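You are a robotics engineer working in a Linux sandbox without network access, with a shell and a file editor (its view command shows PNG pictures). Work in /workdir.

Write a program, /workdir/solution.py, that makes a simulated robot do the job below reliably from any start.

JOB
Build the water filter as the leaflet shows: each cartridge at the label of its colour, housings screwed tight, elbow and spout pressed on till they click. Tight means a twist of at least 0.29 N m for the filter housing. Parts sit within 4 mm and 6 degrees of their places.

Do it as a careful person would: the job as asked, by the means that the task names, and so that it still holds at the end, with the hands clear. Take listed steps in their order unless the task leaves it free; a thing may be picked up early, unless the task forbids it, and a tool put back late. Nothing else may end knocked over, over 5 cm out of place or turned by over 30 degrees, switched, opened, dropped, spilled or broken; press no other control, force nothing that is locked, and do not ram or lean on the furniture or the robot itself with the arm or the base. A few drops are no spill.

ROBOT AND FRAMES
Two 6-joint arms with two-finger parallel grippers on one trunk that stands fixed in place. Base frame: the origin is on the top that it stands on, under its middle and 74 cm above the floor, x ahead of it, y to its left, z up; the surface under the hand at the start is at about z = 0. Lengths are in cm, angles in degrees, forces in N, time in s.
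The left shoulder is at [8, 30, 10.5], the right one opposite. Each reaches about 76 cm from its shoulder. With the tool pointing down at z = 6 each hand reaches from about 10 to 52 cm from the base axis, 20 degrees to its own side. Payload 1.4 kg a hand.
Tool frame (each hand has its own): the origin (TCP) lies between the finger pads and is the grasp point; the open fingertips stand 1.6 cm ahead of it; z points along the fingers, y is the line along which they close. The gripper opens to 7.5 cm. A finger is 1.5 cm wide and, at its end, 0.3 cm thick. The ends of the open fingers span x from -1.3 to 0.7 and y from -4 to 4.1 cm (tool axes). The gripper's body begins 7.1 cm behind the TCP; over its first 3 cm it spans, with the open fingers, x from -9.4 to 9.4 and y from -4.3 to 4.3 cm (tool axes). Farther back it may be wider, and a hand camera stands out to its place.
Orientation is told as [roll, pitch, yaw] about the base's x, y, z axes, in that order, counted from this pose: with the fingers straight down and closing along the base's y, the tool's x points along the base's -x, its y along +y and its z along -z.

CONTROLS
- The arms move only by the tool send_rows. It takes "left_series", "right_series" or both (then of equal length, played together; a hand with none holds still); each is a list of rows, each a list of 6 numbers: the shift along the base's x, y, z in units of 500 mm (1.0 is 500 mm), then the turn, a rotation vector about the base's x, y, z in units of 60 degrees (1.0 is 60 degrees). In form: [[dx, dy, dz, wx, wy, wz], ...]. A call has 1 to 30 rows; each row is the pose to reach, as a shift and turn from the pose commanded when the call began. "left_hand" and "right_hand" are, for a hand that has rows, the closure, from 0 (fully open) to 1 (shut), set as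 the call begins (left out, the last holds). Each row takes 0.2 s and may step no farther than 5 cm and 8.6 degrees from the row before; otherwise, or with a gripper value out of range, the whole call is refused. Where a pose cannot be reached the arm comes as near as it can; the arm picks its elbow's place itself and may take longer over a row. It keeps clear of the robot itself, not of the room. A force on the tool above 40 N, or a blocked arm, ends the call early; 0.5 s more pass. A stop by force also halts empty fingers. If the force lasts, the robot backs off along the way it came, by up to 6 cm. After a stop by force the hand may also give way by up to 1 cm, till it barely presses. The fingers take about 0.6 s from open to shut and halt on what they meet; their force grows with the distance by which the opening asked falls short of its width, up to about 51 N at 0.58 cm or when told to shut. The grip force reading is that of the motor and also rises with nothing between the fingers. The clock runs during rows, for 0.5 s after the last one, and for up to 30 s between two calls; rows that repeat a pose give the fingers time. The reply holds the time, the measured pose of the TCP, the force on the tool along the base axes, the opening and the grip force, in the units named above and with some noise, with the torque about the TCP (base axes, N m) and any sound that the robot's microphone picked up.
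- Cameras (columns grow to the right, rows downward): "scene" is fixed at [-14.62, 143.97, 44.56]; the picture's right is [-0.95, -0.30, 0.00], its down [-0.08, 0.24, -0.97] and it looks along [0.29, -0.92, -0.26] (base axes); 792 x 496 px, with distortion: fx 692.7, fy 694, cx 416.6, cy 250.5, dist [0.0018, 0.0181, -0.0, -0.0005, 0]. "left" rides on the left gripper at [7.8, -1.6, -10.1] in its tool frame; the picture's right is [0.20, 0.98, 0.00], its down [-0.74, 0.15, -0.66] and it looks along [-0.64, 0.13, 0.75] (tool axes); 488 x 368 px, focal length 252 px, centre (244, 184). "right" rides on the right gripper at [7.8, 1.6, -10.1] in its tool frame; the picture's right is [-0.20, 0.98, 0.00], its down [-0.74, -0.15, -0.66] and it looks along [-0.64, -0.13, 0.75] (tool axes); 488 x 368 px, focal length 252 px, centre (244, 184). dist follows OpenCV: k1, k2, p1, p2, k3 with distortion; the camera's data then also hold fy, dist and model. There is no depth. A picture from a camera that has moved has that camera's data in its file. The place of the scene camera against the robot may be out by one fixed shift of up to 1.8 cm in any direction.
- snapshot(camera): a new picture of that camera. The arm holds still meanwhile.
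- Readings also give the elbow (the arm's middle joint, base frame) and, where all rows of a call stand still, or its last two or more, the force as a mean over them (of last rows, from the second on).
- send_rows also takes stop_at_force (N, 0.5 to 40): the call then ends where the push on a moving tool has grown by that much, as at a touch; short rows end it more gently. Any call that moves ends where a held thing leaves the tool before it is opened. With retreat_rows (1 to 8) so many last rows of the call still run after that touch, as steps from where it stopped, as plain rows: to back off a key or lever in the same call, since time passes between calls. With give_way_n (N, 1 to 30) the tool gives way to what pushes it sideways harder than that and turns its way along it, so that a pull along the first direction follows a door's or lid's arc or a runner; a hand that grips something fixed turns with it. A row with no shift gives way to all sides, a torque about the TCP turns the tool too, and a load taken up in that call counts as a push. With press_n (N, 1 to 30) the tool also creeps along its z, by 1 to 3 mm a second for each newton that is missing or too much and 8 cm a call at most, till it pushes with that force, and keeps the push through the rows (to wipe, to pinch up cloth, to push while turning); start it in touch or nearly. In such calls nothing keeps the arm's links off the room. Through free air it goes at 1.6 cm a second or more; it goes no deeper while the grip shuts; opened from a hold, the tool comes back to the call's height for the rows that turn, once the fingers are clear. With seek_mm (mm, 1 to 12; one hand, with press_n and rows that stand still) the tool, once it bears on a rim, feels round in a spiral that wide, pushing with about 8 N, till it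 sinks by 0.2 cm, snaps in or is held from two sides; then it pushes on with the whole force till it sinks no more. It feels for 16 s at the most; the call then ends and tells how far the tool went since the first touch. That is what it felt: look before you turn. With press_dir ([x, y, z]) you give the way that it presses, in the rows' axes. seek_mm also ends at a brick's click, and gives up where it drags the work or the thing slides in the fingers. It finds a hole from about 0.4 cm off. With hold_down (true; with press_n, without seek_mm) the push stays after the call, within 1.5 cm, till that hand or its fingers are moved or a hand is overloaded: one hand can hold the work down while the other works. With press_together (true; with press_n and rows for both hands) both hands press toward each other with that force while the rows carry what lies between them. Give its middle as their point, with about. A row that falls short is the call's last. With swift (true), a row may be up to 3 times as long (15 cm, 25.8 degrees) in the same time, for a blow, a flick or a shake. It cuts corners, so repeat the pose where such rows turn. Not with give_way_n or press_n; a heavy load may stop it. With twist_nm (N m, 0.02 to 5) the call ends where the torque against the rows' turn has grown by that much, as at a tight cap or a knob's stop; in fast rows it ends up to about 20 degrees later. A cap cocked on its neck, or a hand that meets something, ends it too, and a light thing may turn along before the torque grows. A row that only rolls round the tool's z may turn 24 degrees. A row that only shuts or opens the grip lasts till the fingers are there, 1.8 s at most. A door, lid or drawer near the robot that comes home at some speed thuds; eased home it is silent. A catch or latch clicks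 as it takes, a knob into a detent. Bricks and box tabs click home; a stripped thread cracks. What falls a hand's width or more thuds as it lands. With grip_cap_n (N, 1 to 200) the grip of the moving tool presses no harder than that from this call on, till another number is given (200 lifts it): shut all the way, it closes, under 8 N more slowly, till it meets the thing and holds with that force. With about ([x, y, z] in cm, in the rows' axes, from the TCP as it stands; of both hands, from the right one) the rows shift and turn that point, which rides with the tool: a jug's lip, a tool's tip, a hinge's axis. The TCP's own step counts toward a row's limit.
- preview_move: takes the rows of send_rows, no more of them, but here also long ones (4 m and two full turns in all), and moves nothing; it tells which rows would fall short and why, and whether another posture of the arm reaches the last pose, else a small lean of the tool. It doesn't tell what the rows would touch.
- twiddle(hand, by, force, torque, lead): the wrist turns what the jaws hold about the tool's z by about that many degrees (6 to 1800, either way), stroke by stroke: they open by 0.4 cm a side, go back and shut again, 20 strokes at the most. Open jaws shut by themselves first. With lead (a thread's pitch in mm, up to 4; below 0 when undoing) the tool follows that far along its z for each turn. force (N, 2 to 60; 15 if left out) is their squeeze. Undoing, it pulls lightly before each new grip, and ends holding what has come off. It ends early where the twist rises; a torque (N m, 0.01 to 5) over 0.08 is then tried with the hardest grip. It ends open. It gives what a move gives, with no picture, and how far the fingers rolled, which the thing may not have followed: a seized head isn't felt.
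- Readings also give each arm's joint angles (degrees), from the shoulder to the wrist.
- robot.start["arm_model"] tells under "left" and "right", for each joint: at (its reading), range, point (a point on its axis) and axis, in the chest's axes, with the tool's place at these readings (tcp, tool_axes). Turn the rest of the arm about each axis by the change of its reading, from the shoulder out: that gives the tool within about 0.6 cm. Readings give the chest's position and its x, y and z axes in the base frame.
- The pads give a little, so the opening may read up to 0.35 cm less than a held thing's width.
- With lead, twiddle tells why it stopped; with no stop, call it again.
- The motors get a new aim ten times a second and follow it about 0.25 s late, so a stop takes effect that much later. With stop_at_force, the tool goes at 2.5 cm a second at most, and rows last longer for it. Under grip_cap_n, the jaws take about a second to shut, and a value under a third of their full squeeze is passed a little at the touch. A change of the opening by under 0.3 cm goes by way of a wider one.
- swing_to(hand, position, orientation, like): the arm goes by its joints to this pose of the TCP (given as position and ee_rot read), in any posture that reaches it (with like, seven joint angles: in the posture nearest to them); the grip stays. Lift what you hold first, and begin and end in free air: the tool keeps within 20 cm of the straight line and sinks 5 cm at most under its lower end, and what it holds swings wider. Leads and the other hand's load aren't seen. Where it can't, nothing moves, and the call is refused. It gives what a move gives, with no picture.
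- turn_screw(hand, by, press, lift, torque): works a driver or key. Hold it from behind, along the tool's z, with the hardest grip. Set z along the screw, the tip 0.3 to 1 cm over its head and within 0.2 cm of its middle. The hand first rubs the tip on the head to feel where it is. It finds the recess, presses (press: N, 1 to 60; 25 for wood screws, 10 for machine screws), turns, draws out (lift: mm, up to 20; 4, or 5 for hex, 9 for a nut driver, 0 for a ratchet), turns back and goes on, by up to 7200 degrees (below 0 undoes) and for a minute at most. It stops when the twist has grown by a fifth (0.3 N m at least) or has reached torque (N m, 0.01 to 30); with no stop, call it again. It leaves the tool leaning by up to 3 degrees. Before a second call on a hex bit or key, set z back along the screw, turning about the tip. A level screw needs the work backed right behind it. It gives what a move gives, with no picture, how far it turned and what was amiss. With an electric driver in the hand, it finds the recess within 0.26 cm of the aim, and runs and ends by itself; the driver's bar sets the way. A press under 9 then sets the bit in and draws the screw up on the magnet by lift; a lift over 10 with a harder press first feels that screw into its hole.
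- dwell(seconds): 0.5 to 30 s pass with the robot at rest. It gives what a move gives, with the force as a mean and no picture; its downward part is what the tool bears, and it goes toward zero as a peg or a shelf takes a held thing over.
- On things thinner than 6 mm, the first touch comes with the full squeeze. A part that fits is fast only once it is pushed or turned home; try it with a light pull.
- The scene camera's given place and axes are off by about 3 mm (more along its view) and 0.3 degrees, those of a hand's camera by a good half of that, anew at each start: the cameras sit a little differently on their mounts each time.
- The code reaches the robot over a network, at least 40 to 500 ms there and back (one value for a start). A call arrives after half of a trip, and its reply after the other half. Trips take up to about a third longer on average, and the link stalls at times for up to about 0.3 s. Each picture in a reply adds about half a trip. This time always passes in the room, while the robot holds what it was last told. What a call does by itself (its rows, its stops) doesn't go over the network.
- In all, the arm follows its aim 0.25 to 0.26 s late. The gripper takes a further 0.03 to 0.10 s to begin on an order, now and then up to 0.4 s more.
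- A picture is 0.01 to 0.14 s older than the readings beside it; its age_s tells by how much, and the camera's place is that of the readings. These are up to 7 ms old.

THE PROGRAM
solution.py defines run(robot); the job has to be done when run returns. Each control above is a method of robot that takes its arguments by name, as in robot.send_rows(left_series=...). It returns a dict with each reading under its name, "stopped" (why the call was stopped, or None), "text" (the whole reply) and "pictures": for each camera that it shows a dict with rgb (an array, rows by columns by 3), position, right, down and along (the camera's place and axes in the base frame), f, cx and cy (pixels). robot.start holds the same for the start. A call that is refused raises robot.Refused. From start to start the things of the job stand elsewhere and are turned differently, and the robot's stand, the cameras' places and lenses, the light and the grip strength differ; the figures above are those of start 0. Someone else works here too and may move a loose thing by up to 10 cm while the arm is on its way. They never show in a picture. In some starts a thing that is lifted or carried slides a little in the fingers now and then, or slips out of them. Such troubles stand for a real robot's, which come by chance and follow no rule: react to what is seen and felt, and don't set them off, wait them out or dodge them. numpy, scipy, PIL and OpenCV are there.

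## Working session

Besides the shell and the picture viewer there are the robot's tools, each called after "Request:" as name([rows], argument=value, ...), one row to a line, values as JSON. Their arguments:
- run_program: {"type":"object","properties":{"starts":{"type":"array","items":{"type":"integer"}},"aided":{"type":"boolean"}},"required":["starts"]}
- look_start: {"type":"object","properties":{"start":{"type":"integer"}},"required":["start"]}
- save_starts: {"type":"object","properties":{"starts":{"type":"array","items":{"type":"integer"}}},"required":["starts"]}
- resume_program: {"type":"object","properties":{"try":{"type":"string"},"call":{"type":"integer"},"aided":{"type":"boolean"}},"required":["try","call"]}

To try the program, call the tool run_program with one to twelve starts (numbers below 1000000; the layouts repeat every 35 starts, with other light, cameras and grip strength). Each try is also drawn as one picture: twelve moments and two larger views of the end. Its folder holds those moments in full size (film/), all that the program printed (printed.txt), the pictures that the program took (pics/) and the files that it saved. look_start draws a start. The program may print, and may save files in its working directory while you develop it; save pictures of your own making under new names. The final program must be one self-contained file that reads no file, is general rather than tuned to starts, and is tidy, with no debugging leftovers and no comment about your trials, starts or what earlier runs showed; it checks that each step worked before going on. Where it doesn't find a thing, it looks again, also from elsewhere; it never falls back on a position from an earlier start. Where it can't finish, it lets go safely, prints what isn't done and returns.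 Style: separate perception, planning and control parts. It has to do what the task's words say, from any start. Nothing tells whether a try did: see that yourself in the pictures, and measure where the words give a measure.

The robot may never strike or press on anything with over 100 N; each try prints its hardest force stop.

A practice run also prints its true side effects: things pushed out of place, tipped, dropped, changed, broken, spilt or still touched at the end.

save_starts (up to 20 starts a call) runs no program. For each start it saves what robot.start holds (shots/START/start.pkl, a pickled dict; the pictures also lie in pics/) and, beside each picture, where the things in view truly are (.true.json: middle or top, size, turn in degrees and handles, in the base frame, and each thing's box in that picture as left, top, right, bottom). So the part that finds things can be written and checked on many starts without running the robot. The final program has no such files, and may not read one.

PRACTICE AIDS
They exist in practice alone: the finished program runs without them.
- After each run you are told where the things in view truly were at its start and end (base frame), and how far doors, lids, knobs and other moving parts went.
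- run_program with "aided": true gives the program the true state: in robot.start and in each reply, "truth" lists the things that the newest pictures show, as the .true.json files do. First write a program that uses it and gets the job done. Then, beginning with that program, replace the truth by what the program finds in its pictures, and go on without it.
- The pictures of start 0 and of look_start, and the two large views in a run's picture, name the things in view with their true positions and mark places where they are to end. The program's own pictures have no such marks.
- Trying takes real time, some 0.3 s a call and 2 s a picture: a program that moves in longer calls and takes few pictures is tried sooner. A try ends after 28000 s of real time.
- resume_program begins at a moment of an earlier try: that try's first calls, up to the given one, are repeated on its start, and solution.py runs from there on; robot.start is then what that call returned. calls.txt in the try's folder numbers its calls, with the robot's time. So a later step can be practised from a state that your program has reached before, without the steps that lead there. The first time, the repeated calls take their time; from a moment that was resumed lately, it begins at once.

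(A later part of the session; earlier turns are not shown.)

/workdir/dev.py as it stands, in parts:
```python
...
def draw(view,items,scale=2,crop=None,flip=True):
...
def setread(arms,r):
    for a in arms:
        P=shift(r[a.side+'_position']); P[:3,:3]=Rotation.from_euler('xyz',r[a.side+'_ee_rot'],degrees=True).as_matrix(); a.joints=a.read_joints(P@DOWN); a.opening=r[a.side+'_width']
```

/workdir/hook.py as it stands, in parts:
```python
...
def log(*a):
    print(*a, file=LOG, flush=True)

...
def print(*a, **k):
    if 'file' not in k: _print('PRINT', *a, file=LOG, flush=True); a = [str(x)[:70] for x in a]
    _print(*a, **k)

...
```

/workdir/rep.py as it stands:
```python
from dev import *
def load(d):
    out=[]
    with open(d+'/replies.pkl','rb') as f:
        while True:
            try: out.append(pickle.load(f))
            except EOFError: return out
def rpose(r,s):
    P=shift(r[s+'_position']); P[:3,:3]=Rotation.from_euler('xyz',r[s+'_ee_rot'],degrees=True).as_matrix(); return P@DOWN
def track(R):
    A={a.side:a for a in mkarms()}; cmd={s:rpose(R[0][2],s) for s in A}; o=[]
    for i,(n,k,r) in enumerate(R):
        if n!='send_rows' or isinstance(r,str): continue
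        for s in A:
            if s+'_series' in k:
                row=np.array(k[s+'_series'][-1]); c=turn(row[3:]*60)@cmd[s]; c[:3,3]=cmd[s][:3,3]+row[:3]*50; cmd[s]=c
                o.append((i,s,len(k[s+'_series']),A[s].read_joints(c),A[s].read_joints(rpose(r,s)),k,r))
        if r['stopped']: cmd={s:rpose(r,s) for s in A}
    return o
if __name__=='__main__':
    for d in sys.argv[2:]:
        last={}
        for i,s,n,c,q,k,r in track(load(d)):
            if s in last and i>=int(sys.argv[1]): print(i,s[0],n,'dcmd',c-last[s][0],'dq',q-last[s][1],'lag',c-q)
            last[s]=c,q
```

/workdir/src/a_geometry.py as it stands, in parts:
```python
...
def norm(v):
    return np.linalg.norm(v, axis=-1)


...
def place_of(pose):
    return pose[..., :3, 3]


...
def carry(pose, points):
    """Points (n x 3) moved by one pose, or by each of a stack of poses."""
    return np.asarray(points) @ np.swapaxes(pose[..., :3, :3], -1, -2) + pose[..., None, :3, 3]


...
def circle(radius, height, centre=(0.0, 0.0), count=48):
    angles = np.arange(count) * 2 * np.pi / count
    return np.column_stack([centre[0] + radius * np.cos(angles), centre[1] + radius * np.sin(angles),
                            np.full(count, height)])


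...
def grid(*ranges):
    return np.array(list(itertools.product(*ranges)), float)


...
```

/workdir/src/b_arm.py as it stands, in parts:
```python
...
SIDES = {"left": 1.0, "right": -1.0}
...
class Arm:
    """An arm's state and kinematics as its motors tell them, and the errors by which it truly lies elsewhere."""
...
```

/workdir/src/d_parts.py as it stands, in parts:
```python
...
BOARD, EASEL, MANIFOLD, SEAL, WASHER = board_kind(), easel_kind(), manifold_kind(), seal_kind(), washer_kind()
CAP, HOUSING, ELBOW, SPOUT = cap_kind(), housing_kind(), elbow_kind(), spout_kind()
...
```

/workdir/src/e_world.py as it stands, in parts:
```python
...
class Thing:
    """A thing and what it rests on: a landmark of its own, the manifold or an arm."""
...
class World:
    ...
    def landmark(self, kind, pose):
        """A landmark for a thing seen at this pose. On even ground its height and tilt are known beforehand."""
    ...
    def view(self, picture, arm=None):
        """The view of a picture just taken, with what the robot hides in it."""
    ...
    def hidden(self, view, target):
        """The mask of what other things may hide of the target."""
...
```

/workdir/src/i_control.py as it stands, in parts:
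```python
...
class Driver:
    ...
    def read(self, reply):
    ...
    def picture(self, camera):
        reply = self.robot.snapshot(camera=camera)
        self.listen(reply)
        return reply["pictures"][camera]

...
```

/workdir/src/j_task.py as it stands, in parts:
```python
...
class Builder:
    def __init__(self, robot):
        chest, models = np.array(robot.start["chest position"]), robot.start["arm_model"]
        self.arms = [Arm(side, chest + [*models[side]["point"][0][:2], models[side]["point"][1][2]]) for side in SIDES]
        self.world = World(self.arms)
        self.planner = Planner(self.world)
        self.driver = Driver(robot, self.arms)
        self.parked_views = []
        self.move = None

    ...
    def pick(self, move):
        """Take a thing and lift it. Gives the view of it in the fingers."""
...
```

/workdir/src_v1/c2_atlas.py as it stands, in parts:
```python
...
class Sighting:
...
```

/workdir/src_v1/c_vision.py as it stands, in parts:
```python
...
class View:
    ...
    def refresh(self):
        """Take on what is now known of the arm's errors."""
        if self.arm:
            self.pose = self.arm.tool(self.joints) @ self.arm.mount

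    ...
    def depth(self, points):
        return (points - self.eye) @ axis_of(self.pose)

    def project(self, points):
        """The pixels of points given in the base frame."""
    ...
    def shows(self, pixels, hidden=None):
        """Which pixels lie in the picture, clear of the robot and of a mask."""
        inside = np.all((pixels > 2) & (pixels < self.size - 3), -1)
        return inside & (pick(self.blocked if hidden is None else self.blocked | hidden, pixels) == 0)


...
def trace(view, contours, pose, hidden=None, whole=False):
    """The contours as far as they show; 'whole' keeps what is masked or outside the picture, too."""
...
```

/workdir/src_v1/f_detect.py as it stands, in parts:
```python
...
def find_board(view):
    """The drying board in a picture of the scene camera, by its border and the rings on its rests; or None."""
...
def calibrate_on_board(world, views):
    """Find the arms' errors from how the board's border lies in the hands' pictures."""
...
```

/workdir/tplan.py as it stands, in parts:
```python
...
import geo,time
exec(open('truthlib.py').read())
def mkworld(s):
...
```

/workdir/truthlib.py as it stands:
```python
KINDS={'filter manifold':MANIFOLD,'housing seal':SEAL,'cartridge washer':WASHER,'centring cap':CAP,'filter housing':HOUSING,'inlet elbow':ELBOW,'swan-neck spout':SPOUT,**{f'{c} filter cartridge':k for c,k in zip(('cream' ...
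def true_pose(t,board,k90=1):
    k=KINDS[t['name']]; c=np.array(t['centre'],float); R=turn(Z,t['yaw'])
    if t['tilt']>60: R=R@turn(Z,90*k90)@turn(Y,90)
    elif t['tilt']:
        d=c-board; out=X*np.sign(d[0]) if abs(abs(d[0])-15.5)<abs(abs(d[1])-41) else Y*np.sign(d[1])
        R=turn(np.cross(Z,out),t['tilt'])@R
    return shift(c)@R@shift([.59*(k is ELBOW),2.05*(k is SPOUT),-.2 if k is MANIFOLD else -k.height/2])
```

Request:
run_program(starts=[0,2,4,10,13,15,21,26,28,30,32,16], aided=true)

```text
start 0: the program ran to its end; ended at 59 s after 33 calls; force stops 0; side effects: none; picture: runs/011_start0/film.png
truly, at the start (base frame, cm): filter manifold middle [33.5, 16.0, 4.1], turned -90.0 degrees; housing seal middle [25.5, 39.5, 1.7], turned -90.0 degrees; cartridge washer middle [45.0, 23.5, 1.6], turned -90.0 degrees; cream filter cartridge middle [32.8, 55.4, 4.7], turned 103.0 degrees; centring cap middle [12.3, 20.2, 0.9], turned 179.0 degrees; housing seal middle [35.0, 39.5, 1.7], turned -90.0 degrees; cartridge washer middle [45.0, 16.0, 1.6], turned -90.0 degrees; black filter cartridge middle [41.7, 63.4, 1.9], turned 0.0 degrees; centring cap middle [29.3, -21.7, 1.6], turned 90.0 degrees; housing seal middle [44.5, 39.5, 1.7], turned -90.0 degrees; cartridge washer middle [45.0, 8.5, 1.6], turned -90.0 degrees; orange filter cartridge middle [25.7, 56.6, 4.7], turned -173.0 degrees; centring cap middle [49.6, -9.5, 1.6], turned 101.0 degrees; filter housing middle [17.3, -8.6, 6.1], turned -75.0 degrees; filter housing middle [30.6, -7.7, 6.4], turned 26.0 degrees; filter housing middle [46.7, -18.2, 6.4], turned -147.0 degrees
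truly, at the end (base frame, cm): filter manifold middle [33.5, 16.0, 4.1], turned -90.0 degrees; housing seal middle [25.5, 39.5, 1.7], turned -90.0 degrees; cartridge washer middle [45.0, 23.5, 1.6], turned -90.0 degrees; cream filter cartridge middle [32.8, 55.4, 4.7], turned 103.0 degrees; centring cap middle [12.3, 20.2, 0.9], turned 179.0 degrees; housing seal middle [35.0, 39.5, 1.7], turned -90.0 degrees; cartridge washer middle [45.0, 16.0, 1.6], turned -90.0 degrees; black filter cartridge middle [41.7, 63.4, 1.9], turned 0.0 degrees; centring cap middle [29.3, -21.7, 1.6], turned 90.0 degrees; housing seal middle [44.5, 39.5, 1.7], turned -90.0 degrees; cartridge washer middle [45.0, 8.5, 1.6], turned -90.0 degrees; orange filter cartridge middle [25.7, 56.6, 4.7], turned -173.0 degrees; centring cap middle [49.6, -9.5, 1.6], turned 101.0 degrees; filter housing middle [17.3, -8.6, 6.1], turned -75.0 degrees; filter housing middle [30.6, -7.7, 6.4], turned 26.0 degrees; filter housing middle [46.7, -18.2, 6.4], turned -147.0 degrees

start 2: the program ran to its end; ended at 65 s after 32 calls; force stops 0; side effects: none; picture: runs/011_start2/film.png
truly, at the start (base frame, cm): filter manifold middle [24.5, 15.1, 4.1], turned 117.0 degrees; housing seal middle [25.5, 39.5, 1.7], turned -90.0 degrees; cartridge washer middle [45.0, 23.5, 1.6], turned -90.0 degrees; cream filter cartridge middle [23.4, 62.0, 1.9], turned 0.0 degrees; centring cap middle [25.6, -8.1, 1.6], turned 144.0 degrees; housing seal middle [35.0, 39.5, 1.7], turned -90.0 degrees; cartridge washer middle [45.0, 16.0, 1.6], turned -90.0 degrees; black filter cartridge middle [44.8, 55.9, 4.7], turned -109.0 degrees; centring cap middle [23.4, -21.2, 1.6], turned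 128.0 degrees; housing seal middle [44.5, 39.5, 1.7], turned -90.0 degrees; cartridge washer middle [45.0, 8.5, 1.6], turned -90.0 degrees; orange filter cartridge middle [27.8, 51.7, 4.7], turned 73.0 degrees; centring cap middle [42.6, -22.7, 1.6], turned -16.0 degrees; filter housing middle [11.9, -10.7, 5.7], turned -175.0 degrees; filter housing middle [34.2, -10.8, 6.4], turned 14.0 degrees; filter housing middle [44.5, -14.0, 6.4], turned -90.0 degrees
truly, at the end (base frame, cm): filter manifold middle [24.5, 15.1, 4.1], turned 117.0 degrees; housing seal middle [25.5, 39.5, 1.7], turned -90.0 degrees; cartridge washer middle [45.0, 23.5, 1.6], turned -90.0 degrees; cream filter cartridge middle [23.4, 62.0, 1.9], turned 0.0 degrees; centring cap middle [25.6, -8.1, 1.6], turned 144.0 degrees; housing seal middle [35.0, 39.5, 1.7], turned -90.0 degrees; cartridge washer middle [45.0, 16.0, 1.6], turned -90.0 degrees; black filter cartridge middle [44.8, 55.9, 4.7], turned -109.0 degrees; centring cap middle [23.4, -21.2, 1.6], turned 128.0 degrees; housing seal middle [44.5, 39.5, 1.7], turned -90.0 degrees; cartridge washer middle [45.0, 8.5, 1.6], turned -90.0 degrees; orange filter cartridge middle [27.8, 51.7, 4.7], turned 73.0 degrees; centring cap middle [42.6, -22.7, 1.6], turned -16.0 degrees; filter housing middle [11.9, -10.7, 5.7], turned -175.0 degrees; filter housing middle [34.2, -10.8, 6.4], turned 14.0 degrees; filter housing middle [44.5, -14.0, 6.4], turned -90.0 degrees

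start 4: the program ran to its end; ended at 61 s after 32 calls; force stops 0; side effects: none; picture: runs/011_start4/film.png
truly, at the start (base frame, cm): filter manifold middle [24.0, 18.8, 4.1], turned -90.0 degrees; housing seal middle [20.5, 39.5, 1.7], turned -90.0 degrees; cartridge washer middle [40.0, 23.5, 1.6], turned -90.0 degrees; cream filter cartridge middle [25.8, 53.0, 4.7], turned -172.0 degrees; centring cap middle [27.8, -2.6, 1.6], turned -167.0 degrees; housing seal middle [30.0, 39.5, 1.7], turned -90.0 degrees; cartridge washer middle [40.0, 16.0, 1.6], turned -90.0 degrees; black filter cartridge middle [33.3, 59.6, 4.0], turned -4.0 degrees; centring cap middle [39.6, -21.2, 1.6], turned -168.0 degrees; housing seal middle [39.5, 39.5, 1.7], turned -90.0 degrees; cartridge washer middle [40.0, 8.5, 1.6], turned -90.0 degrees; orange filter cartridge middle [11.1, 40.1, 4.0], turned 68.0 degrees; centring cap middle [16.4, -5.0, 1.6], turned 91.0 degrees; filter housing middle [17.6, -19.6, 6.4], turned -170.0 degrees; filter housing middle [28.7, -17.1, 6.4], turned -24.0 degrees; filter housing middle [54.9, -13.6, 2.8], turned 91.0 degrees
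truly, at the end (base frame, cm): filter manifold middle [24.0, 18.8, 4.1], turned -90.0 degrees; housing seal middle [20.5, 39.5, 1.7], turned -90.0 degrees; cartridge washer middle [40.0, 23.5, 1.6], turned -90.0 degrees; cream filter cartridge middle [25.8, 53.0, 4.7], turned -172.0 degrees; centring cap middle [27.8, -2.6, 1.6], turned -167.0 degrees; housing seal middle [30.0, 39.5, 1.7], turned -90.0 degrees; cartridge washer middle [40.0, 16.0, 1.6], turned -90.0 degrees; black filter cartridge middle [33.3, 59.6, 4.0], turned -4.0 degrees; centring cap middle [39.6, -21.2, 1.6], turned -168.0 degrees; housing seal middle [39.5, 39.5, 1.7], turned -90.0 degrees; cartridge washer middle [40.0, 8.5, 1.6], turned -90.0 degrees; orange filter cartridge middle [11.1, 40.1, 4.0], turned 68.0 degrees; centring cap middle [16.4, -5.0, 1.6], turned 91.0 degrees; filter housing middle [17.6, -19.6, 6.4], turned -170.0 degrees; filter housing middle [28.7, -17.1, 6.4], turned -24.0 degrees; filter housing middle [54.9, -13.6, 2.8], turned 91.0 degrees

start 10: the program ran to its end; ended at 65 s after 35 calls; force stops 0; side effects: none; picture: runs/011_start10/film.png
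truly, at the start (base frame, cm): filter manifold middle [15.6, 12.4, 3.8], turned -178.0 degrees; housing seal middle [25.5, 29.5, 1.7], turned -90.0 degrees; cartridge washer middle [45.0, 13.5, 1.6], turned -90.0 degrees; cream filter cartridge middle [34.1, 53.4, 1.9], turned -174.0 degrees; centring cap middle [40.0, 5.3, 1.6], turned 1.0 degrees; housing seal middle [35.0, 29.5, 1.7], turned -90.0 degrees; cartridge washer middle [45.0, 6.0, 1.6], turned -90.0 degrees; black filter cartridge middle [49.3, 52.6, 1.9], turned 174.0 degrees; centring cap middle [42.5, -33.3, 1.6], turned 6.0 degrees; housing seal middle [44.5, 29.5, 1.7], turned -90.0 degrees; cartridge washer middle [45.0, -1.5, 1.6], turned -90.0 degrees; orange filter cartridge middle [29.2, 41.2, 4.7], turned -90.0 degrees; centring cap middle [9.5, -12.2, 0.9], turned 166.0 degrees; filter housing middle [27.1, -28.5, 6.4], turned -162.0 degrees; filter housing middle [35.4, -20.1, 6.4], turned 71.0 degrees; filter housing middle [44.8, -20.3, 6.4], turned -93.0 degrees
truly, at the end (base frame, cm): filter manifold middle [15.6, 12.4, 3.8], turned -178.0 degrees; housing seal middle [25.5, 29.5, 1.7], turned -90.0 degrees; cartridge washer middle [45.0, 13.5, 1.6], turned -90.0 degrees; cream filter cartridge middle [34.1, 53.4, 1.9], turned -174.0 degrees; centring cap middle [40.0, 5.3, 1.6], turned 1.0 degrees; housing seal middle [35.0, 29.5, 1.7], turned -90.0 degrees; cartridge washer middle [45.0, 6.0, 1.6], turned -90.0 degrees; black filter cartridge middle [49.3, 52.6, 1.9], turned 174.0 degrees; centring cap middle [42.5, -33.3, 1.6], turned 6.0 degrees; housing seal middle [44.5, 29.5, 1.7], turned -90.0 degrees; cartridge washer middle [45.0, -1.5, 1.6], turned -90.0 degrees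; orange filter cartridge middle [29.2, 41.2, 4.7], turned -90.0 degrees; centring cap middle [9.5, -12.2, 0.9], turned 166.0 degrees; filter housing middle [27.1, -28.5, 6.4], turned -162.0 degrees; filter housing middle [35.4, -20.1, 6.4], turned 71.0 degrees; filter housing middle [44.8, -20.3, 6.4], turned -93.0 degrees

start 13: the program ran to its end; ended at 78 s after 35 calls; force stops 0; side effects: none; picture: runs/011_start13/film.png
truly, at the start (base frame, cm): filter manifold middle [16.0, 6.9, 4.1], turned -96.0 degrees; housing seal middle [20.5, 29.5, 1.7], turned -90.0 degrees; cartridge washer middle [40.0, 13.5, 1.6], turned -90.0 degrees; cream filter cartridge middle [37.2, 45.1, 4.7], turned 90.0 degrees; centring cap middle [20.1, -19.6, 1.6], turned -78.0 degrees; housing seal middle [30.0, 29.5, 1.7], turned -90.0 degrees; cartridge washer middle [40.0, 6.0, 1.6], turned -90.0 degrees; black filter cartridge middle [43.7, 40.4, 4.7], turned -25.0 degrees; centring cap middle [39.4, -18.7, 1.6], turned 120.0 degrees; housing seal middle [39.5, 29.5, 1.7], turned -90.0 degrees; cartridge washer middle [40.0, -1.5, 1.6], turned -90.0 degrees; centring cap middle [33.7, -33.3, 1.6], turned -105.0 degrees; filter housing middle [25.3, -33.0, 6.4], turned 47.0 degrees; filter housing middle [30.0, -24.0, 6.4], turned -90.0 degrees; filter housing middle [33.4, -7.1, 6.4], turned -168.0 degrees; inlet elbow middle [42.3, 22.7, 2.4], turned 92.0 degrees
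truly, at the end (base frame, cm): filter manifold middle [16.0, 6.9, 4.1], turned -96.0 degrees; housing seal middle [20.5, 29.5, 1.7], turned -90.0 degrees; cartridge washer middle [40.0, 13.5, 1.6], turned -90.0 degrees; cream filter cartridge middle [37.2, 45.1, 4.7], turned 90.0 degrees; centring cap middle [20.1, -19.6, 1.6], turned -78.0 degrees; housing seal middle [30.0, 29.5, 1.7], turned -90.0 degrees; cartridge washer middle [40.0, 6.0, 1.6], turned -90.0 degrees; black filter cartridge middle [43.7, 40.4, 4.7], turned -25.0 degrees; housing seal middle [39.5, 29.5, 1.7], turned -90.0 degrees; cartridge washer middle [40.0, -1.5, 1.6], turned -90.0 degrees; orange filter cartridge middle [28.5, 36.8, 4.7], turned 159.0 degrees; centring cap middle [33.7, -33.3, 1.6], turned -105.0 degrees; filter housing middle [25.3, -33.0, 6.4], turned 47.0 degrees; filter housing middle [30.0, -24.0, 6.4], turned -90.0 degrees; filter housing middle [33.4, -7.1, 6.4], turned -168.0 degrees; inlet elbow middle [42.3, 22.7, 2.4], turned 92.0 degrees

start 15: the program ran to its end; ended at 64 s after 32 calls; force stops 0; side effects: none; picture: runs/011_start15/film.png
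truly, at the start (base frame, cm): filter manifold middle [28.5, 16.0, 4.1], turned -90.0 degrees; housing seal middle [20.5, 39.5, 1.7], turned -90.0 degrees; cartridge washer middle [40.0, 23.5, 1.6], turned -90.0 degrees; cream filter cartridge middle [24.5, 53.2, 4.7], turned 91.0 degrees; centring cap middle [15.3, 1.1, 1.6], turned 44.0 degrees; housing seal middle [30.0, 39.5, 1.7], turned -90.0 degrees; cartridge washer middle [40.0, 16.0, 1.6], turned -90.0 degrees; black filter cartridge middle [46.2, 62.3, 1.9], turned 161.0 degrees; centring cap middle [46.3, -17.3, 1.6], turned 114.0 degrees; housing seal middle [39.5, 39.5, 1.7], turned -90.0 degrees; cartridge washer middle [40.0, 8.5, 1.6], turned -90.0 degrees; orange filter cartridge middle [27.5, 64.7, 4.0], turned 107.0 degrees; centring cap middle [19.1, 11.4, 1.6], turned 13.0 degrees; filter housing middle [11.9, -11.6, 6.1], turned 128.0 degrees; filter housing middle [28.6, -21.8, 6.4], turned 92.0 degrees; filter housing middle [30.4, -13.3, 6.4], turned -67.0 degrees
truly, at the end (base frame, cm): filter manifold middle [28.5, 16.0, 4.1], turned -90.0 degrees; housing seal middle [20.5, 39.5, 1.7], turned -90.0 degrees; cartridge washer middle [40.0, 23.5, 1.6], turned -90.0 degrees; cream filter cartridge middle [24.5, 53.2, 4.7], turned 91.0 degrees; centring cap middle [15.3, 1.1, 1.6], turned 44.0 degrees; housing seal middle [30.0, 39.5, 1.7], turned -90.0 degrees; cartridge washer middle [40.0, 16.0, 1.6], turned -90.0 degrees; black filter cartridge middle [46.2, 62.3, 1.9], turned 161.0 degrees; centring cap middle [46.3, -17.3, 1.6], turned 114.0 degrees; housing seal middle [39.5, 39.5, 1.7], turned -90.0 degrees; cartridge washer middle [40.0, 8.5, 1.6], turned -90.0 degrees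; orange filter cartridge middle [27.5, 64.7, 4.0], turned 107.0 degrees; centring cap middle [19.1, 11.4, 1.6], turned 13.0 degrees; filter housing middle [11.9, -11.6, 6.1], turned 128.0 degrees; filter housing middle [28.6, -21.8, 6.4], turned 92.0 degrees; filter housing middle [30.4, -13.3, 6.4], turned -67.0 degrees

start 21: the program ran to its end; ended at 60 s after 34 calls; force stops 0; side effects: none; picture: runs/011_start21/film.png
truly, at the start (base frame, cm): filter manifold middle [28.5, 11.0, 4.1], turned -90.0 degrees; housing seal middle [20.5, 34.5, 1.7], turned -90.0 degrees; cartridge washer middle [40.0, 18.5, 1.6], turned -90.0 degrees; cream filter cartridge middle [36.6, 58.7, 1.9], turned 0.0 degrees; centring cap middle [16.4, 7.1, 1.6], turned 86.0 degrees; housing seal middle [30.0, 34.5, 1.7], turned -90.0 degrees; cartridge washer middle [40.0, 11.0, 1.6], turned -90.0 degrees; black filter cartridge middle [52.0, 39.1, 1.9], turned 95.0 degrees; centring cap middle [43.0, -28.1, 1.6], turned 20.0 degrees; housing seal middle [39.5, 34.5, 1.7], turned -90.0 degrees; cartridge washer middle [40.0, 3.5, 1.6], turned -90.0 degrees; orange filter cartridge middle [28.5, 57.4, 1.9], turned -2.0 degrees; centring cap middle [18.8, -2.5, 1.6], turned 60.0 degrees; filter housing middle [13.2, -21.3, 6.2], turned -82.0 degrees; filter housing middle [23.4, -22.0, 6.4], turned -65.0 degrees; filter housing middle [41.8, -17.6, 6.4], turned -55.0 degrees
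truly, at the end (base frame, cm): filter manifold middle [28.5, 11.0, 4.1], turned -90.0 degrees; housing seal middle [20.5, 34.5, 1.7], turned -90.0 degrees; cartridge washer middle [40.0, 18.5, 1.6], turned -90.0 degrees; cream filter cartridge middle [36.6, 58.7, 1.9], turned 0.0 degrees; centring cap middle [16.4, 7.1, 1.6], turned 86.0 degrees; housing seal middle [30.0, 34.5, 1.7], turned -90.0 degrees; cartridge washer middle [40.0, 11.0, 1.6], turned -90.0 degrees; black filter cartridge middle [52.0, 39.1, 1.9], turned 95.0 degrees; centring cap middle [43.0, -28.1, 1.6], turned 20.0 degrees; housing seal middle [39.5, 34.5, 1.7], turned -90.0 degrees; cartridge washer middle [40.0, 3.5, 1.6], turned -90.0 degrees; orange filter cartridge middle [28.5, 57.4, 1.9], turned -2.0 degrees; centring cap middle [18.8, -2.5, 1.6], turned 60.0 degrees; filter housing middle [13.2, -21.3, 6.2], turned -82.0 degrees; filter housing middle [23.4, -22.0, 6.4], turned -65.0 degrees; filter housing middle [41.8, -17.6, 6.4], turned -55.0 degrees

start 26: the program ran to its end; ended at 63 s after 33 calls; force stops 0; side effects: none; picture: runs/011_start26/film.png
truly, at the start (base frame, cm): filter manifold middle [33.5, -24.0, 4.1], turned -90.0 degrees; housing seal middle [25.5, -0.5, 1.7], turned -90.0 degrees; cartridge washer middle [45.0, -16.5, 1.6], turned -90.0 degrees; cream filter cartridge middle [34.7, 11.6, 4.7], turned 39.0 degrees; centring cap middle [17.3, -44.8, 0.9], turned -32.0 degrees; housing seal middle [35.0, -0.5, 1.7], turned -90.0 degrees; cartridge washer middle [45.0, -24.0, 1.6], turned -90.0 degrees; black filter cartridge middle [46.2, 14.3, 4.7], turned 114.0 degrees; centring cap middle [14.4, -52.5, 0.9], turned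 -172.0 degrees; housing seal middle [44.5, -0.5, 1.7], turned -90.0 degrees; cartridge washer middle [45.0, -31.5, 1.6], turned -90.0 degrees; orange filter cartridge middle [11.9, 7.0, 4.0], turned 82.0 degrees; centring cap middle [39.0, -47.2, 1.6], turned -7.0 degrees; filter housing middle [25.5, -54.0, 6.4], turned -90.0 degrees; filter housing middle [32.5, -62.2, 6.4], turned -172.0 degrees; filter housing middle [44.1, -62.0, 6.4], turned -32.0 degrees
truly, at the end (base frame, cm): filter manifold middle [33.5, -24.0, 4.1], turned -90.0 degrees; housing seal middle [25.5, -0.5, 1.7], turned -90.0 degrees; cartridge washer middle [45.0, -16.5, 1.6], turned -90.0 degrees; cream filter cartridge middle [34.7, 11.6, 4.7], turned 39.0 degrees; centring cap middle [17.3, -44.8, 0.9], turned -32.0 degrees; housing seal middle [35.0, -0.5, 1.7], turned -90.0 degrees; cartridge washer middle [45.0, -24.0, 1.6], turned -90.0 degrees; black filter cartridge middle [46.2, 14.3, 4.7], turned 114.0 degrees; centring cap middle [14.4, -52.5, 0.9], turned -172.0 degrees; housing seal middle [44.5, -0.5, 1.7], turned -90.0 degrees; cartridge washer middle [45.0, -31.5, 1.6], turned -90.0 degrees; orange filter cartridge middle [11.9, 7.0, 4.0], turned 82.0 degrees; centring cap middle [39.0, -47.2, 1.6], turned -7.0 degrees; filter housing middle [25.5, -54.0, 6.4], turned -90.0 degrees; filter housing middle [32.5, -62.2, 6.4], turned -172.0 degrees; filter housing middle [44.1, -62.0, 6.4], turned -32.0 degrees

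start 28: the program ran to its end; ended at 61 s after 32 calls; force stops 0; side effects: none; picture: runs/011_start28/film.png
truly, at the start (base frame, cm): filter manifold middle [33.5, 16.0, 4.1], turned -90.0 degrees; housing seal middle [25.5, 39.5, 1.7], turned -90.0 degrees; cartridge washer middle [45.0, 23.5, 1.6], turned -90.0 degrees; cream filter cartridge middle [31.5, 52.1, 4.7], turned -156.0 degrees; centring cap middle [21.0, -2.7, 1.6], turned -152.0 degrees; housing seal middle [35.0, 39.5, 1.7], turned -90.0 degrees; cartridge washer middle [45.0, 16.0, 1.6], turned -90.0 degrees; black filter cartridge middle [44.2, 55.3, 4.7], turned -148.0 degrees; centring cap middle [18.8, 11.1, 1.4], turned 50.0 degrees; housing seal middle [44.5, 39.5, 1.7], turned -90.0 degrees; cartridge washer middle [45.0, 8.5, 1.6], turned -90.0 degrees; orange filter cartridge middle [11.8, 40.3, 4.0], turned -31.0 degrees; centring cap middle [61.8, -8.8, 0.9], turned -45.0 degrees; filter housing middle [25.3, -11.7, 6.4], turned 32.0 degrees; filter housing middle [43.7, -12.7, 6.4], turned -83.0 degrees; filter housing middle [48.6, -21.7, 6.4], turned -110.0 degrees
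truly, at the end (base frame, cm): filter manifold middle [33.5, 16.0, 4.1], turned -90.0 degrees; housing seal middle [25.5, 39.5, 1.7], turned -90.0 degrees; cartridge washer middle [45.0, 23.5, 1.6], turned -90.0 degrees; cream filter cartridge middle [31.5, 52.1, 4.7], turned -156.0 degrees; centring cap middle [21.0, -2.7, 1.6], turned -152.0 degrees; housing seal middle [35.0, 39.5, 1.7], turned -90.0 degrees; cartridge washer middle [45.0, 16.0, 1.6], turned -90.0 degrees; black filter cartridge middle [44.2, 55.3, 4.7], turned -148.0 degrees; centring cap middle [18.8, 11.1, 1.4], turned 50.0 degrees; housing seal middle [44.5, 39.5, 1.7], turned -90.0 degrees; cartridge washer middle [45.0, 8.5, 1.6], turned -90.0 degrees; orange filter cartridge middle [11.8, 40.3, 4.0], turned -31.0 degrees; centring cap middle [61.8, -8.8, 0.9], turned -45.0 degrees; filter housing middle [25.3, -11.7, 6.4], turned 32.0 degrees; filter housing middle [43.7, -12.7, 6.4], turned -83.0 degrees; filter housing middle [48.6, -21.7, 6.4], turned -110.0 degrees

start 30: the program ran to its end; ended at 58 s after 33 calls; force stops 0; side effects: none; picture: runs/011_start30/film.png
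truly, at the start (base frame, cm): filter manifold middle [30.2, 17.4, 4.1], turned -93.0 degrees; housing seal middle [25.5, 39.5, 1.7], turned -90.0 degrees; cartridge washer middle [45.0, 23.5, 1.6], turned -90.0 degrees; cream filter cartridge middle [37.0, 51.7, 4.7], turned 131.0 degrees; centring cap middle [13.7, 4.6, 0.9], turned -3.0 degrees; housing seal middle [35.0, 39.5, 1.7], turned -90.0 degrees; cartridge washer middle [45.0, 16.0, 1.6], turned -90.0 degrees; black filter cartridge middle [57.1, 42.9, 4.0], turned -178.0 degrees; centring cap middle [48.9, -19.2, 1.6], turned 131.0 degrees; housing seal middle [44.5, 39.5, 1.7], turned -90.0 degrees; cartridge washer middle [45.0, 8.5, 1.6], turned -90.0 degrees; centring cap middle [12.9, -6.0, 0.9], turned 130.0 degrees; filter housing middle [13.8, -15.0, 2.8], turned -99.0 degrees; filter housing middle [39.1, -19.1, 6.4], turned 169.0 degrees; filter housing middle [44.0, -8.8, 6.4], turned 95.0 degrees; inlet elbow middle [50.1, 26.4, 2.4], turned 175.0 degrees
truly, at the end (base frame, cm): filter manifold middle [30.2, 17.4, 4.1], turned -93.0 degrees; housing seal middle [25.5, 39.5, 1.7], turned -90.0 degrees; cartridge washer middle [45.0, 23.5, 1.6], turned -90.0 degrees; cream filter cartridge middle [37.0, 51.7, 4.7], turned 131.0 degrees; centring cap middle [13.7, 4.6, 0.9], turned -3.0 degrees; housing seal middle [35.0, 39.5, 1.7], turned -90.0 degrees; cartridge washer middle [45.0, 16.0, 1.6], turned -90.0 degrees; black filter cartridge middle [57.1, 42.9, 4.0], turned -178.0 degrees; centring cap middle [48.9, -19.2, 1.6], turned 131.0 degrees; housing seal middle [44.5, 39.5, 1.7], turned -90.0 degrees; cartridge washer middle [45.0, 8.5, 1.6], turned -90.0 degrees; orange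 filter cartridge middle [25.5, 49.5, 4.7], turned -90.0 degrees; centring cap middle [12.9, -6.0, 0.9], turned 130.0 degrees; filter housing middle [13.8, -15.0, 2.8], turned -99.0 degrees; filter housing middle [39.1, -19.1, 6.4], turned 169.0 degrees; filter housing middle [44.0, -8.8, 6.4], turned 95.0 degrees

start 32: the program ran to its end; ended at 69 s after 34 calls; force stops 0; side effects: none; picture: runs/011_start32/film.png
truly, at the start (base frame, cm): filter manifold middle [28.5, 16.0, 4.1], turned -90.0 degrees; housing seal middle [20.5, 39.5, 1.7], turned -90.0 degrees; cartridge washer middle [40.0, 23.5, 1.6], turned -90.0 degrees; cream filter cartridge middle [29.4, 63.0, 1.9], turned 179.0 degrees; centring cap middle [34.6, -23.1, 1.6], turned 50.0 degrees; housing seal middle [30.0, 39.5, 1.7], turned -90.0 degrees; cartridge washer middle [40.0, 16.0, 1.6], turned -90.0 degrees; black filter cartridge middle [41.4, 47.3, 4.7], turned -170.0 degrees; centring cap middle [38.8, -4.5, 1.6], turned -1.0 degrees; housing seal middle [39.5, 39.5, 1.7], turned -90.0 degrees; cartridge washer middle [40.0, 8.5, 1.6], turned -90.0 degrees; orange filter cartridge middle [9.9, 49.3, 1.9], turned -84.0 degrees; centring cap middle [18.6, 13.7, 1.6], turned 153.0 degrees; filter housing middle [11.8, -5.7, 6.0], turned 157.0 degrees; filter housing middle [28.6, -7.6, 6.4], turned 153.0 degrees; filter housing middle [37.3, -13.5, 6.4], turned -27.0 degrees
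truly, at the end (base frame, cm): filter manifold middle [28.5, 16.0, 4.1], turned -90.0 degrees; housing seal middle [20.5, 39.5, 1.7], turned -90.0 degrees; cartridge washer middle [40.0, 23.5, 1.6], turned -90.0 degrees; cream filter cartridge middle [29.4, 63.0, 1.9], turned 179.0 degrees; centring cap middle [34.6, -23.1, 1.6], turned 50.0 degrees; housing seal middle [30.0, 39.5, 1.7], turned -90.0 degrees; cartridge washer middle [40.0, 16.0, 1.6], turned -90.0 degrees; black filter cartridge middle [41.4, 47.3, 4.7], turned -170.0 degrees; centring cap middle [38.8, -4.5, 1.6], turned -1.0 degrees; housing seal middle [39.5, 39.5, 1.7], turned -90.0 degrees; cartridge washer middle [40.0, 8.5, 1.6], turned -90.0 degrees; orange filter cartridge middle [9.9, 49.3, 1.9], turned -84.0 degrees; centring cap middle [18.6, 13.7, 1.6], turned 153.0 degrees; filter housing middle [11.8, -5.7, 6.0], turned 157.0 degrees; filter housing middle [28.6, -7.6, 6.4], turned 153.0 degrees; filter housing middle [37.3, -13.5, 6.4], turned -27.0 degrees

start 16: the program ran to its end; ended at 61 s after 34 calls; force stops 0; side effects: none; picture: runs/011_start16/film.png
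truly, at the start (base frame, cm): filter manifold middle [28.5, 6.0, 4.1], turned -90.0 degrees; housing seal middle [20.5, 29.5, 1.7], turned -90.0 degrees; cartridge washer middle [40.0, 13.5, 1.6], turned -90.0 degrees; cream filter cartridge middle [26.1, 38.1, 4.7], turned -31.0 degrees; centring cap middle [12.5, 3.9, 0.9], turned 142.0 degrees; housing seal middle [30.0, 29.5, 1.7], turned -90.0 degrees; cartridge washer middle [40.0, 6.0, 1.6], turned -90.0 degrees; black filter cartridge middle [41.5, 37.3, 4.7], turned -118.0 degrees; centring cap middle [17.7, 14.8, 1.6], turned -25.0 degrees; housing seal middle [39.5, 29.5, 1.7], turned -90.0 degrees; cartridge washer middle [40.0, -1.5, 1.6], turned -90.0 degrees; orange filter cartridge middle [13.2, 35.9, 4.4], turned -83.0 degrees; centring cap middle [40.9, -25.1, 1.6], turned 174.0 degrees; filter housing middle [11.4, -18.3, 5.7], turned -21.0 degrees; filter housing middle [30.1, -16.8, 6.4], turned 91.0 degrees; filter housing middle [32.2, -33.3, 6.4], turned -67.0 degrees
truly, at the end (base frame, cm): filter manifold middle [28.5, 6.0, 4.1], turned -90.0 degrees; housing seal middle [20.5, 29.5, 1.7], turned -90.0 degrees; cartridge washer middle [40.0, 13.5, 1.6], turned -90.0 degrees; cream filter cartridge middle [26.1, 38.1, 4.7], turned -31.0 degrees; centring cap middle [12.5, 3.9, 0.9], turned 142.0 degrees; housing seal middle [30.0, 29.5, 1.7], turned -90.0 degrees; black filter cartridge middle [41.5, 37.3, 4.7], turned -118.0 degrees; centring cap middle [17.7, 14.8, 1.6], turned -25.0 degrees; housing seal middle [39.5, 29.5, 1.7], turned -90.0 degrees; cartridge washer middle [40.0, -1.5, 1.6], turned -90.0 degrees; orange filter cartridge middle [13.2, 35.9, 4.4], turned -83.0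 degrees; centring cap middle [40.9, -25.1, 1.6], turned 174.0 degrees; filter housing middle [11.4, -18.3, 5.7], turned -21.0 degrees; filter housing middle [30.1, -16.8, 6.4], turned 91.0 degrees; filter housing middle [32.2, -33.3, 6.4], turned -67.0 degrees; inlet elbow middle [40.5, 21.1, 2.4], turned -90.0 degrees
```

```bash
cd /workdir; grep -h missing runs/011*/log.txt | tr '\n' ' '; cat > sv.py <<'EOF'
from rep import *
import os,time
exec(open('truthlib.py').read())
def survey(d):
    """world (board + calibrated arms, no things), tour views, truth"""
    R=load(d); st=R[0][2]; chest=np.array(st['chest position']); M=st['arm_model']
    arms=[Arm(s,chest+[*M[s]['point'][0][:2],M[s]['point'][1][2]]) for s in SIDES]; W=World(arms); setread(arms,st)
    scene=W.view(st['pictures']['scene']); W.board=find_board(scene); views=[]; T=list(st.get('truth',[]))
    for n,k,r in R[1:]:
        if isinstance(r,str): continue
        if n=='snapshot':
            c=k['camera']; T+=r.get('truth',[])
            if c=='scene': continue
            p=dict(r['pictures'][c]); p['rgb']=cv2.imdecode(p['rgb'],1); views.append(W.view(p,arms[c=='right']))
            if len(views)==14: break
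        else: setread(arms,r)
    views=views[2:]
    f=d+'/cal.pkl'
    if os.path.exists(f):
        e,bp,S=pickle.load(open(f,'rb')); W.board.host.pose=bp
        for a,x in zip(arms,e): a.errors=x
        W.atlas.sightings=[Sighting(W.board.host,arms[i],*x) for i,*x in S]
        for v in views: v.refresh()
    else:
        calibrate_on_board(W,views); pickle.dump(([a.errors for a in arms],W.board.host.pose,[(arms.index(s.arm),s.joints,s.in_hand,s.weight) for s in W.atlas.sightings]),open(f,'wb'))
    TT=[]
    for t in T:
        if t['name'] in KINDS and all(norm(np.subtract(t['centre'],o['centre']))>1 for o in TT): TT.append(t)
    return W,views,[(KINDS[t['name']],true_pose(t,place_of(W.board.pose))) for t in TT]
DIRS=sorted(glob.glob('runs/011_*'))+['runs/010_start8','runs/010_start12','runs/010_start19','runs/007_start9']
if __name__=='__main__':
    W,V,T=survey(sys.argv[1])
    ims=[draw(v,[(carry(p,np.vstack([trace(v,k.contours,p).points]))[::3],(255,0,255)) for k,p in T if v.depth(place_of(p))>5],1) for v in V]
    ims=[cv2.resize(i,None,fx=.85,fy=.85,interpolation=cv2.INTER_AREA) for i in ims]
    cv2.imwrite('v/a.png',np.vstack([np.hstack(ims[i:i+4]) for i in range(0,12,4)])[...,::-1])
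EOF
python sv.py runs/011_start21
```

```text
missing ['elbow', 'spout'] missing ['elbow', 'spout'] missing [] missing ['spout'] missing [] missing ['spout'] missing ['spout'] missing ['elbow', 'spout'] missing ['elbow', 'spout'] missing ['spout'] missing ['elbow', 'spout'] missing ['elbow', 'spout'] 
```

View /workdir/v/a.png

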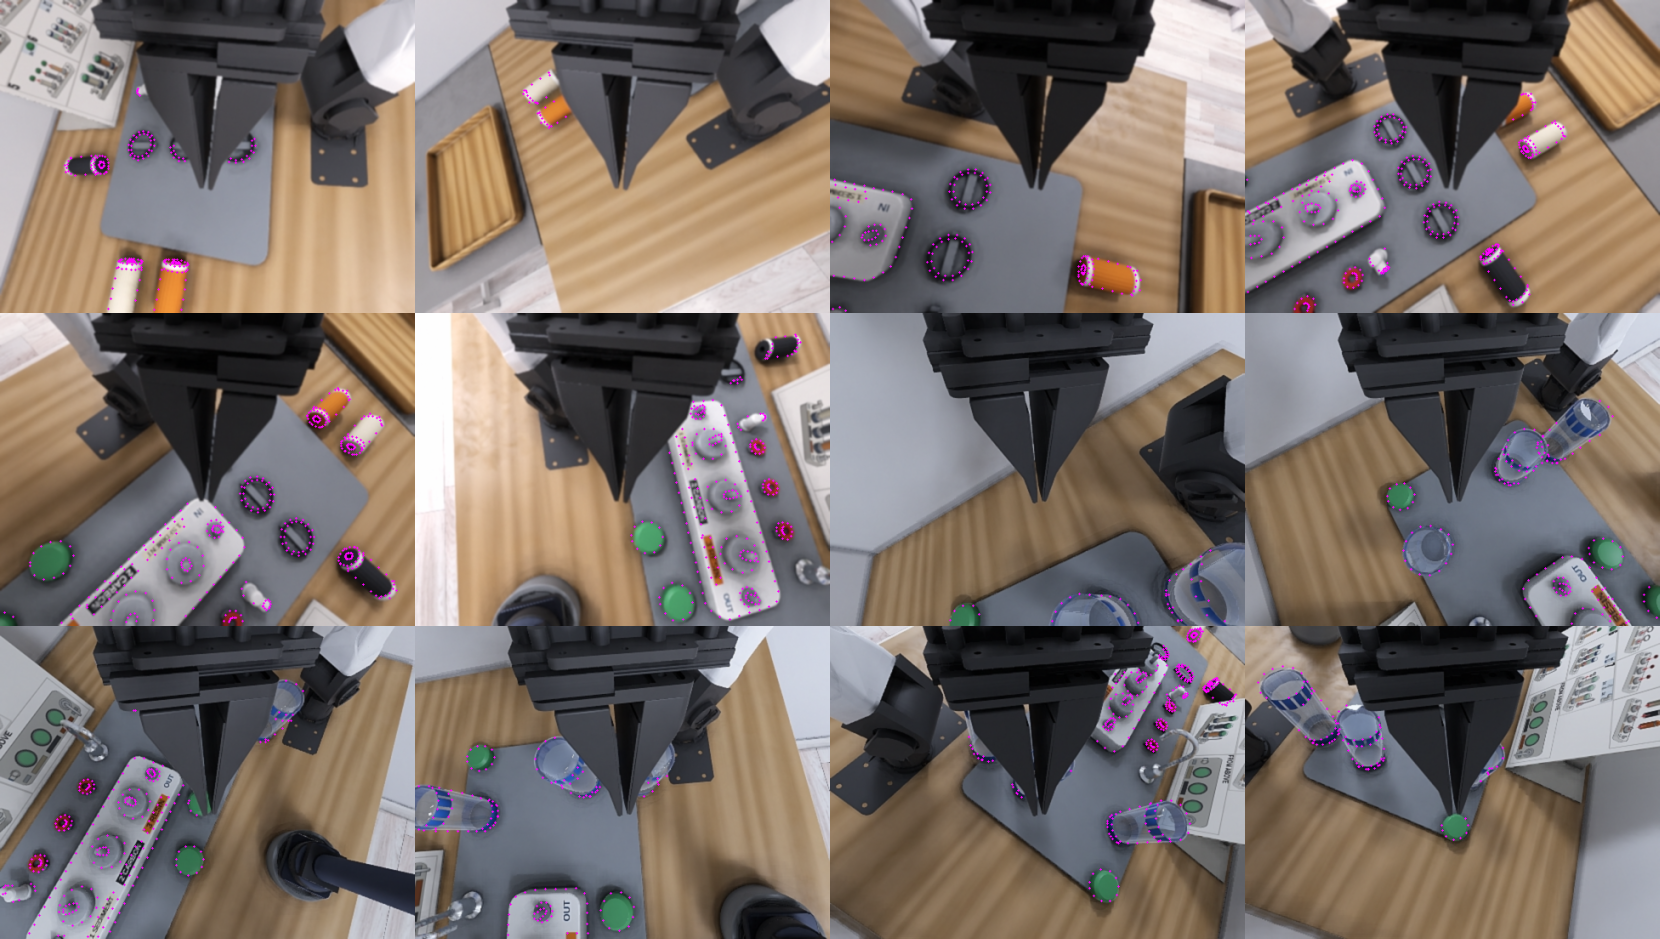

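```bash
cd /workdir && cat > t14.py <<'EOF'
from sv import *
S={}
for d in DIRS:
    W,V,T=survey(d)
    W.things=[Thing(k,W.landmark(k,p)) for k,p in T]; W.manifold=[t for t in W.things if t.kind is MANIFOLD][0]
    L=[]
    for v in V:
        hid=W.hidden(v,W.board)
        u=v.project(carry(W.board.pose,grid(np.arange(-14,15),np.arange(-40,41),[.7]))); ok=v.shows(u)
        if ok.sum()<60: continue
        ref=np.median(pick(v.rgb,u[ok]),0); L.append(ref)
        def add(n,P,h=None):
            u=v.project(P); ok=v.shows(u,h)&(norm(P-v.eye)<55); c=np.log((pick(v.rgb,u[ok])+10)/(ref+10))
            S.setdefault(n,[]).append(np.column_stack([c.mean(1),c[:,0]-c[:,1],c[:,2]-c[:,1]]))
        add('board',carry(W.board.pose,grid(np.arange(-14,15,2),np.arange(-40,41,2),[.7])),hid)
        add('table',carry(W.board.pose,grid(np.arange(-14,15,2),[-55,-50,-45,45,50,55],[0])),hid)
        for t in W.things:
            k=t.kind; P={SEAL:circle(2.645,.25,count=12),WASHER:circle(1,.4,count=8),CAP:circle(1.2,1.7,count=6),MANIFOLD:grid([-12,-4.2,4.2,12],[-2,0,2,4],[0]),ELBOW:grid([0],[0],[1,2,3]),SPOUT:grid([0],[0],[.5,1,2,3,5,7])}.get(k,grid([0],[0],[3,4,5]))
            add(k.name,carry(t.pose,P),W.hidden(v,t))
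            if k is HOUSING: add('rib',carry(t.pose,circle(2.8,9.8,count=12)),W.hidden(v,t)); add('band',carry(t.pose,circle(2.8,.7,count=12)),W.hidden(v,t))
    if d[-1] in '01': print(d,np.array(L).mean(1).round(), np.array(L)[[0,-1]].round().ravel())
for n,c in S.items():
    q=np.percentile(np.vstack(c),[5,25,50,75,95],0); print(n.ljust(17),*q.T)
EOF
python t14.py
```

```text
runs/011_start0 [146. 155. 146. 166. 160. 157. 138. 146. 156. 128. 150. 165.] [144. 147. 147. 160. 166. 168.]
runs/011_start10 [140. 133. 135. 128. 142. 112. 132. 127. 150. 147. 110. 134.] [143. 141. 136. 136. 133. 132.]
runs/011_start21 [142. 111. 126. 128. 128.  93. 113. 104. 115. 112. 116.] [136. 140. 151. 105. 115. 127.]
runs/011_start30 [133. 141. 129. 125. 129. 122. 136. 128. 130. 134. 163. 147.] [137. 135. 127. 148. 147. 147.]
board             [-0.37 -0.12 -0.01  0.05  0.15] [-0.02 -0.01 -0.    0.    0.02] [-0.02 -0.    0.    0.01  0.02]
table             [-0.19 -0.06  0.04  0.14  0.26] [0.16 0.19 0.22 0.24 0.27] [-0.4  -0.37 -0.34 -0.32 -0.29]
manifold          [0.1  0.27 0.37 0.44 0.54] [-0.    0.01  0.02  0.03  0.04] [-0.04 -0.03 -0.02 -0.01 -0.  ]
seal              [-1.3  -1.06 -0.73 -0.43 -0.09] [-0.03 -0.01 -0.    0.01  0.02] [-0.02 -0.    0.01  0.01  0.03]
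washer            [-1.09 -0.68 -0.55 -0.43 -0.09] [0.06 0.51 0.91 1.05 1.15] [-0.2  -0.16 -0.11 -0.04 -0.  ]
cream cartridge   [-0.06  0.13  0.39  0.46  0.54] [-0.01  0.04  0.06  0.07  0.09] [-0.18 -0.16 -0.12 -0.09 -0.01]
cap               [-0.43 -0.3  -0.23 -0.15 -0.  ] [-0.64 -0.61 -0.58 -0.53 -0.33] [-0.45 -0.43 -0.42 -0.39 -0.29]
black cartridge   [-1.42 -1.04 -0.91 -0.79  0.06] [-0.    0.01  0.02  0.03  0.04] [-0.04  0.    0.01  0.02  0.04]
orange cartridge  [-0.84 -0.59 -0.23 -0.07  0.34] [0.13 0.46 0.53 0.62 0.67] [-1.07 -0.97 -0.93 -0.74 -0.09]
housing           [-0.46 -0.27 -0.16 -0.05  0.1 ] [-0.28 -0.04 -0.01  0.02  0.08] [-0.06  0.02  0.05  0.1   0.44]
rib               [-0.48 -0.17 -0.04  0.08  0.24] [-0.4  -0.05 -0.02  0.02  0.2 ] [-0.3   0.01  0.08  0.16  0.46]
band              [-0.9  -0.42 -0.16  0.04  0.24] [-0.29 -0.04 -0.01  0.02  0.13] [-0.09  0.01  0.05  0.11  0.44]
elbow             [0.24 0.38 0.45 0.53 0.6 ] [-0.01  0.01  0.02  0.03  0.04] [-0.05 -0.03 -0.02 -0.01  0.06]
spout             [-0.32 -0.26 -0.12  0.28  0.39] [-0.03 -0.02 -0.01  0.02  0.14] [-0.18 -0.02 -0.01  0.01  0.03]
```

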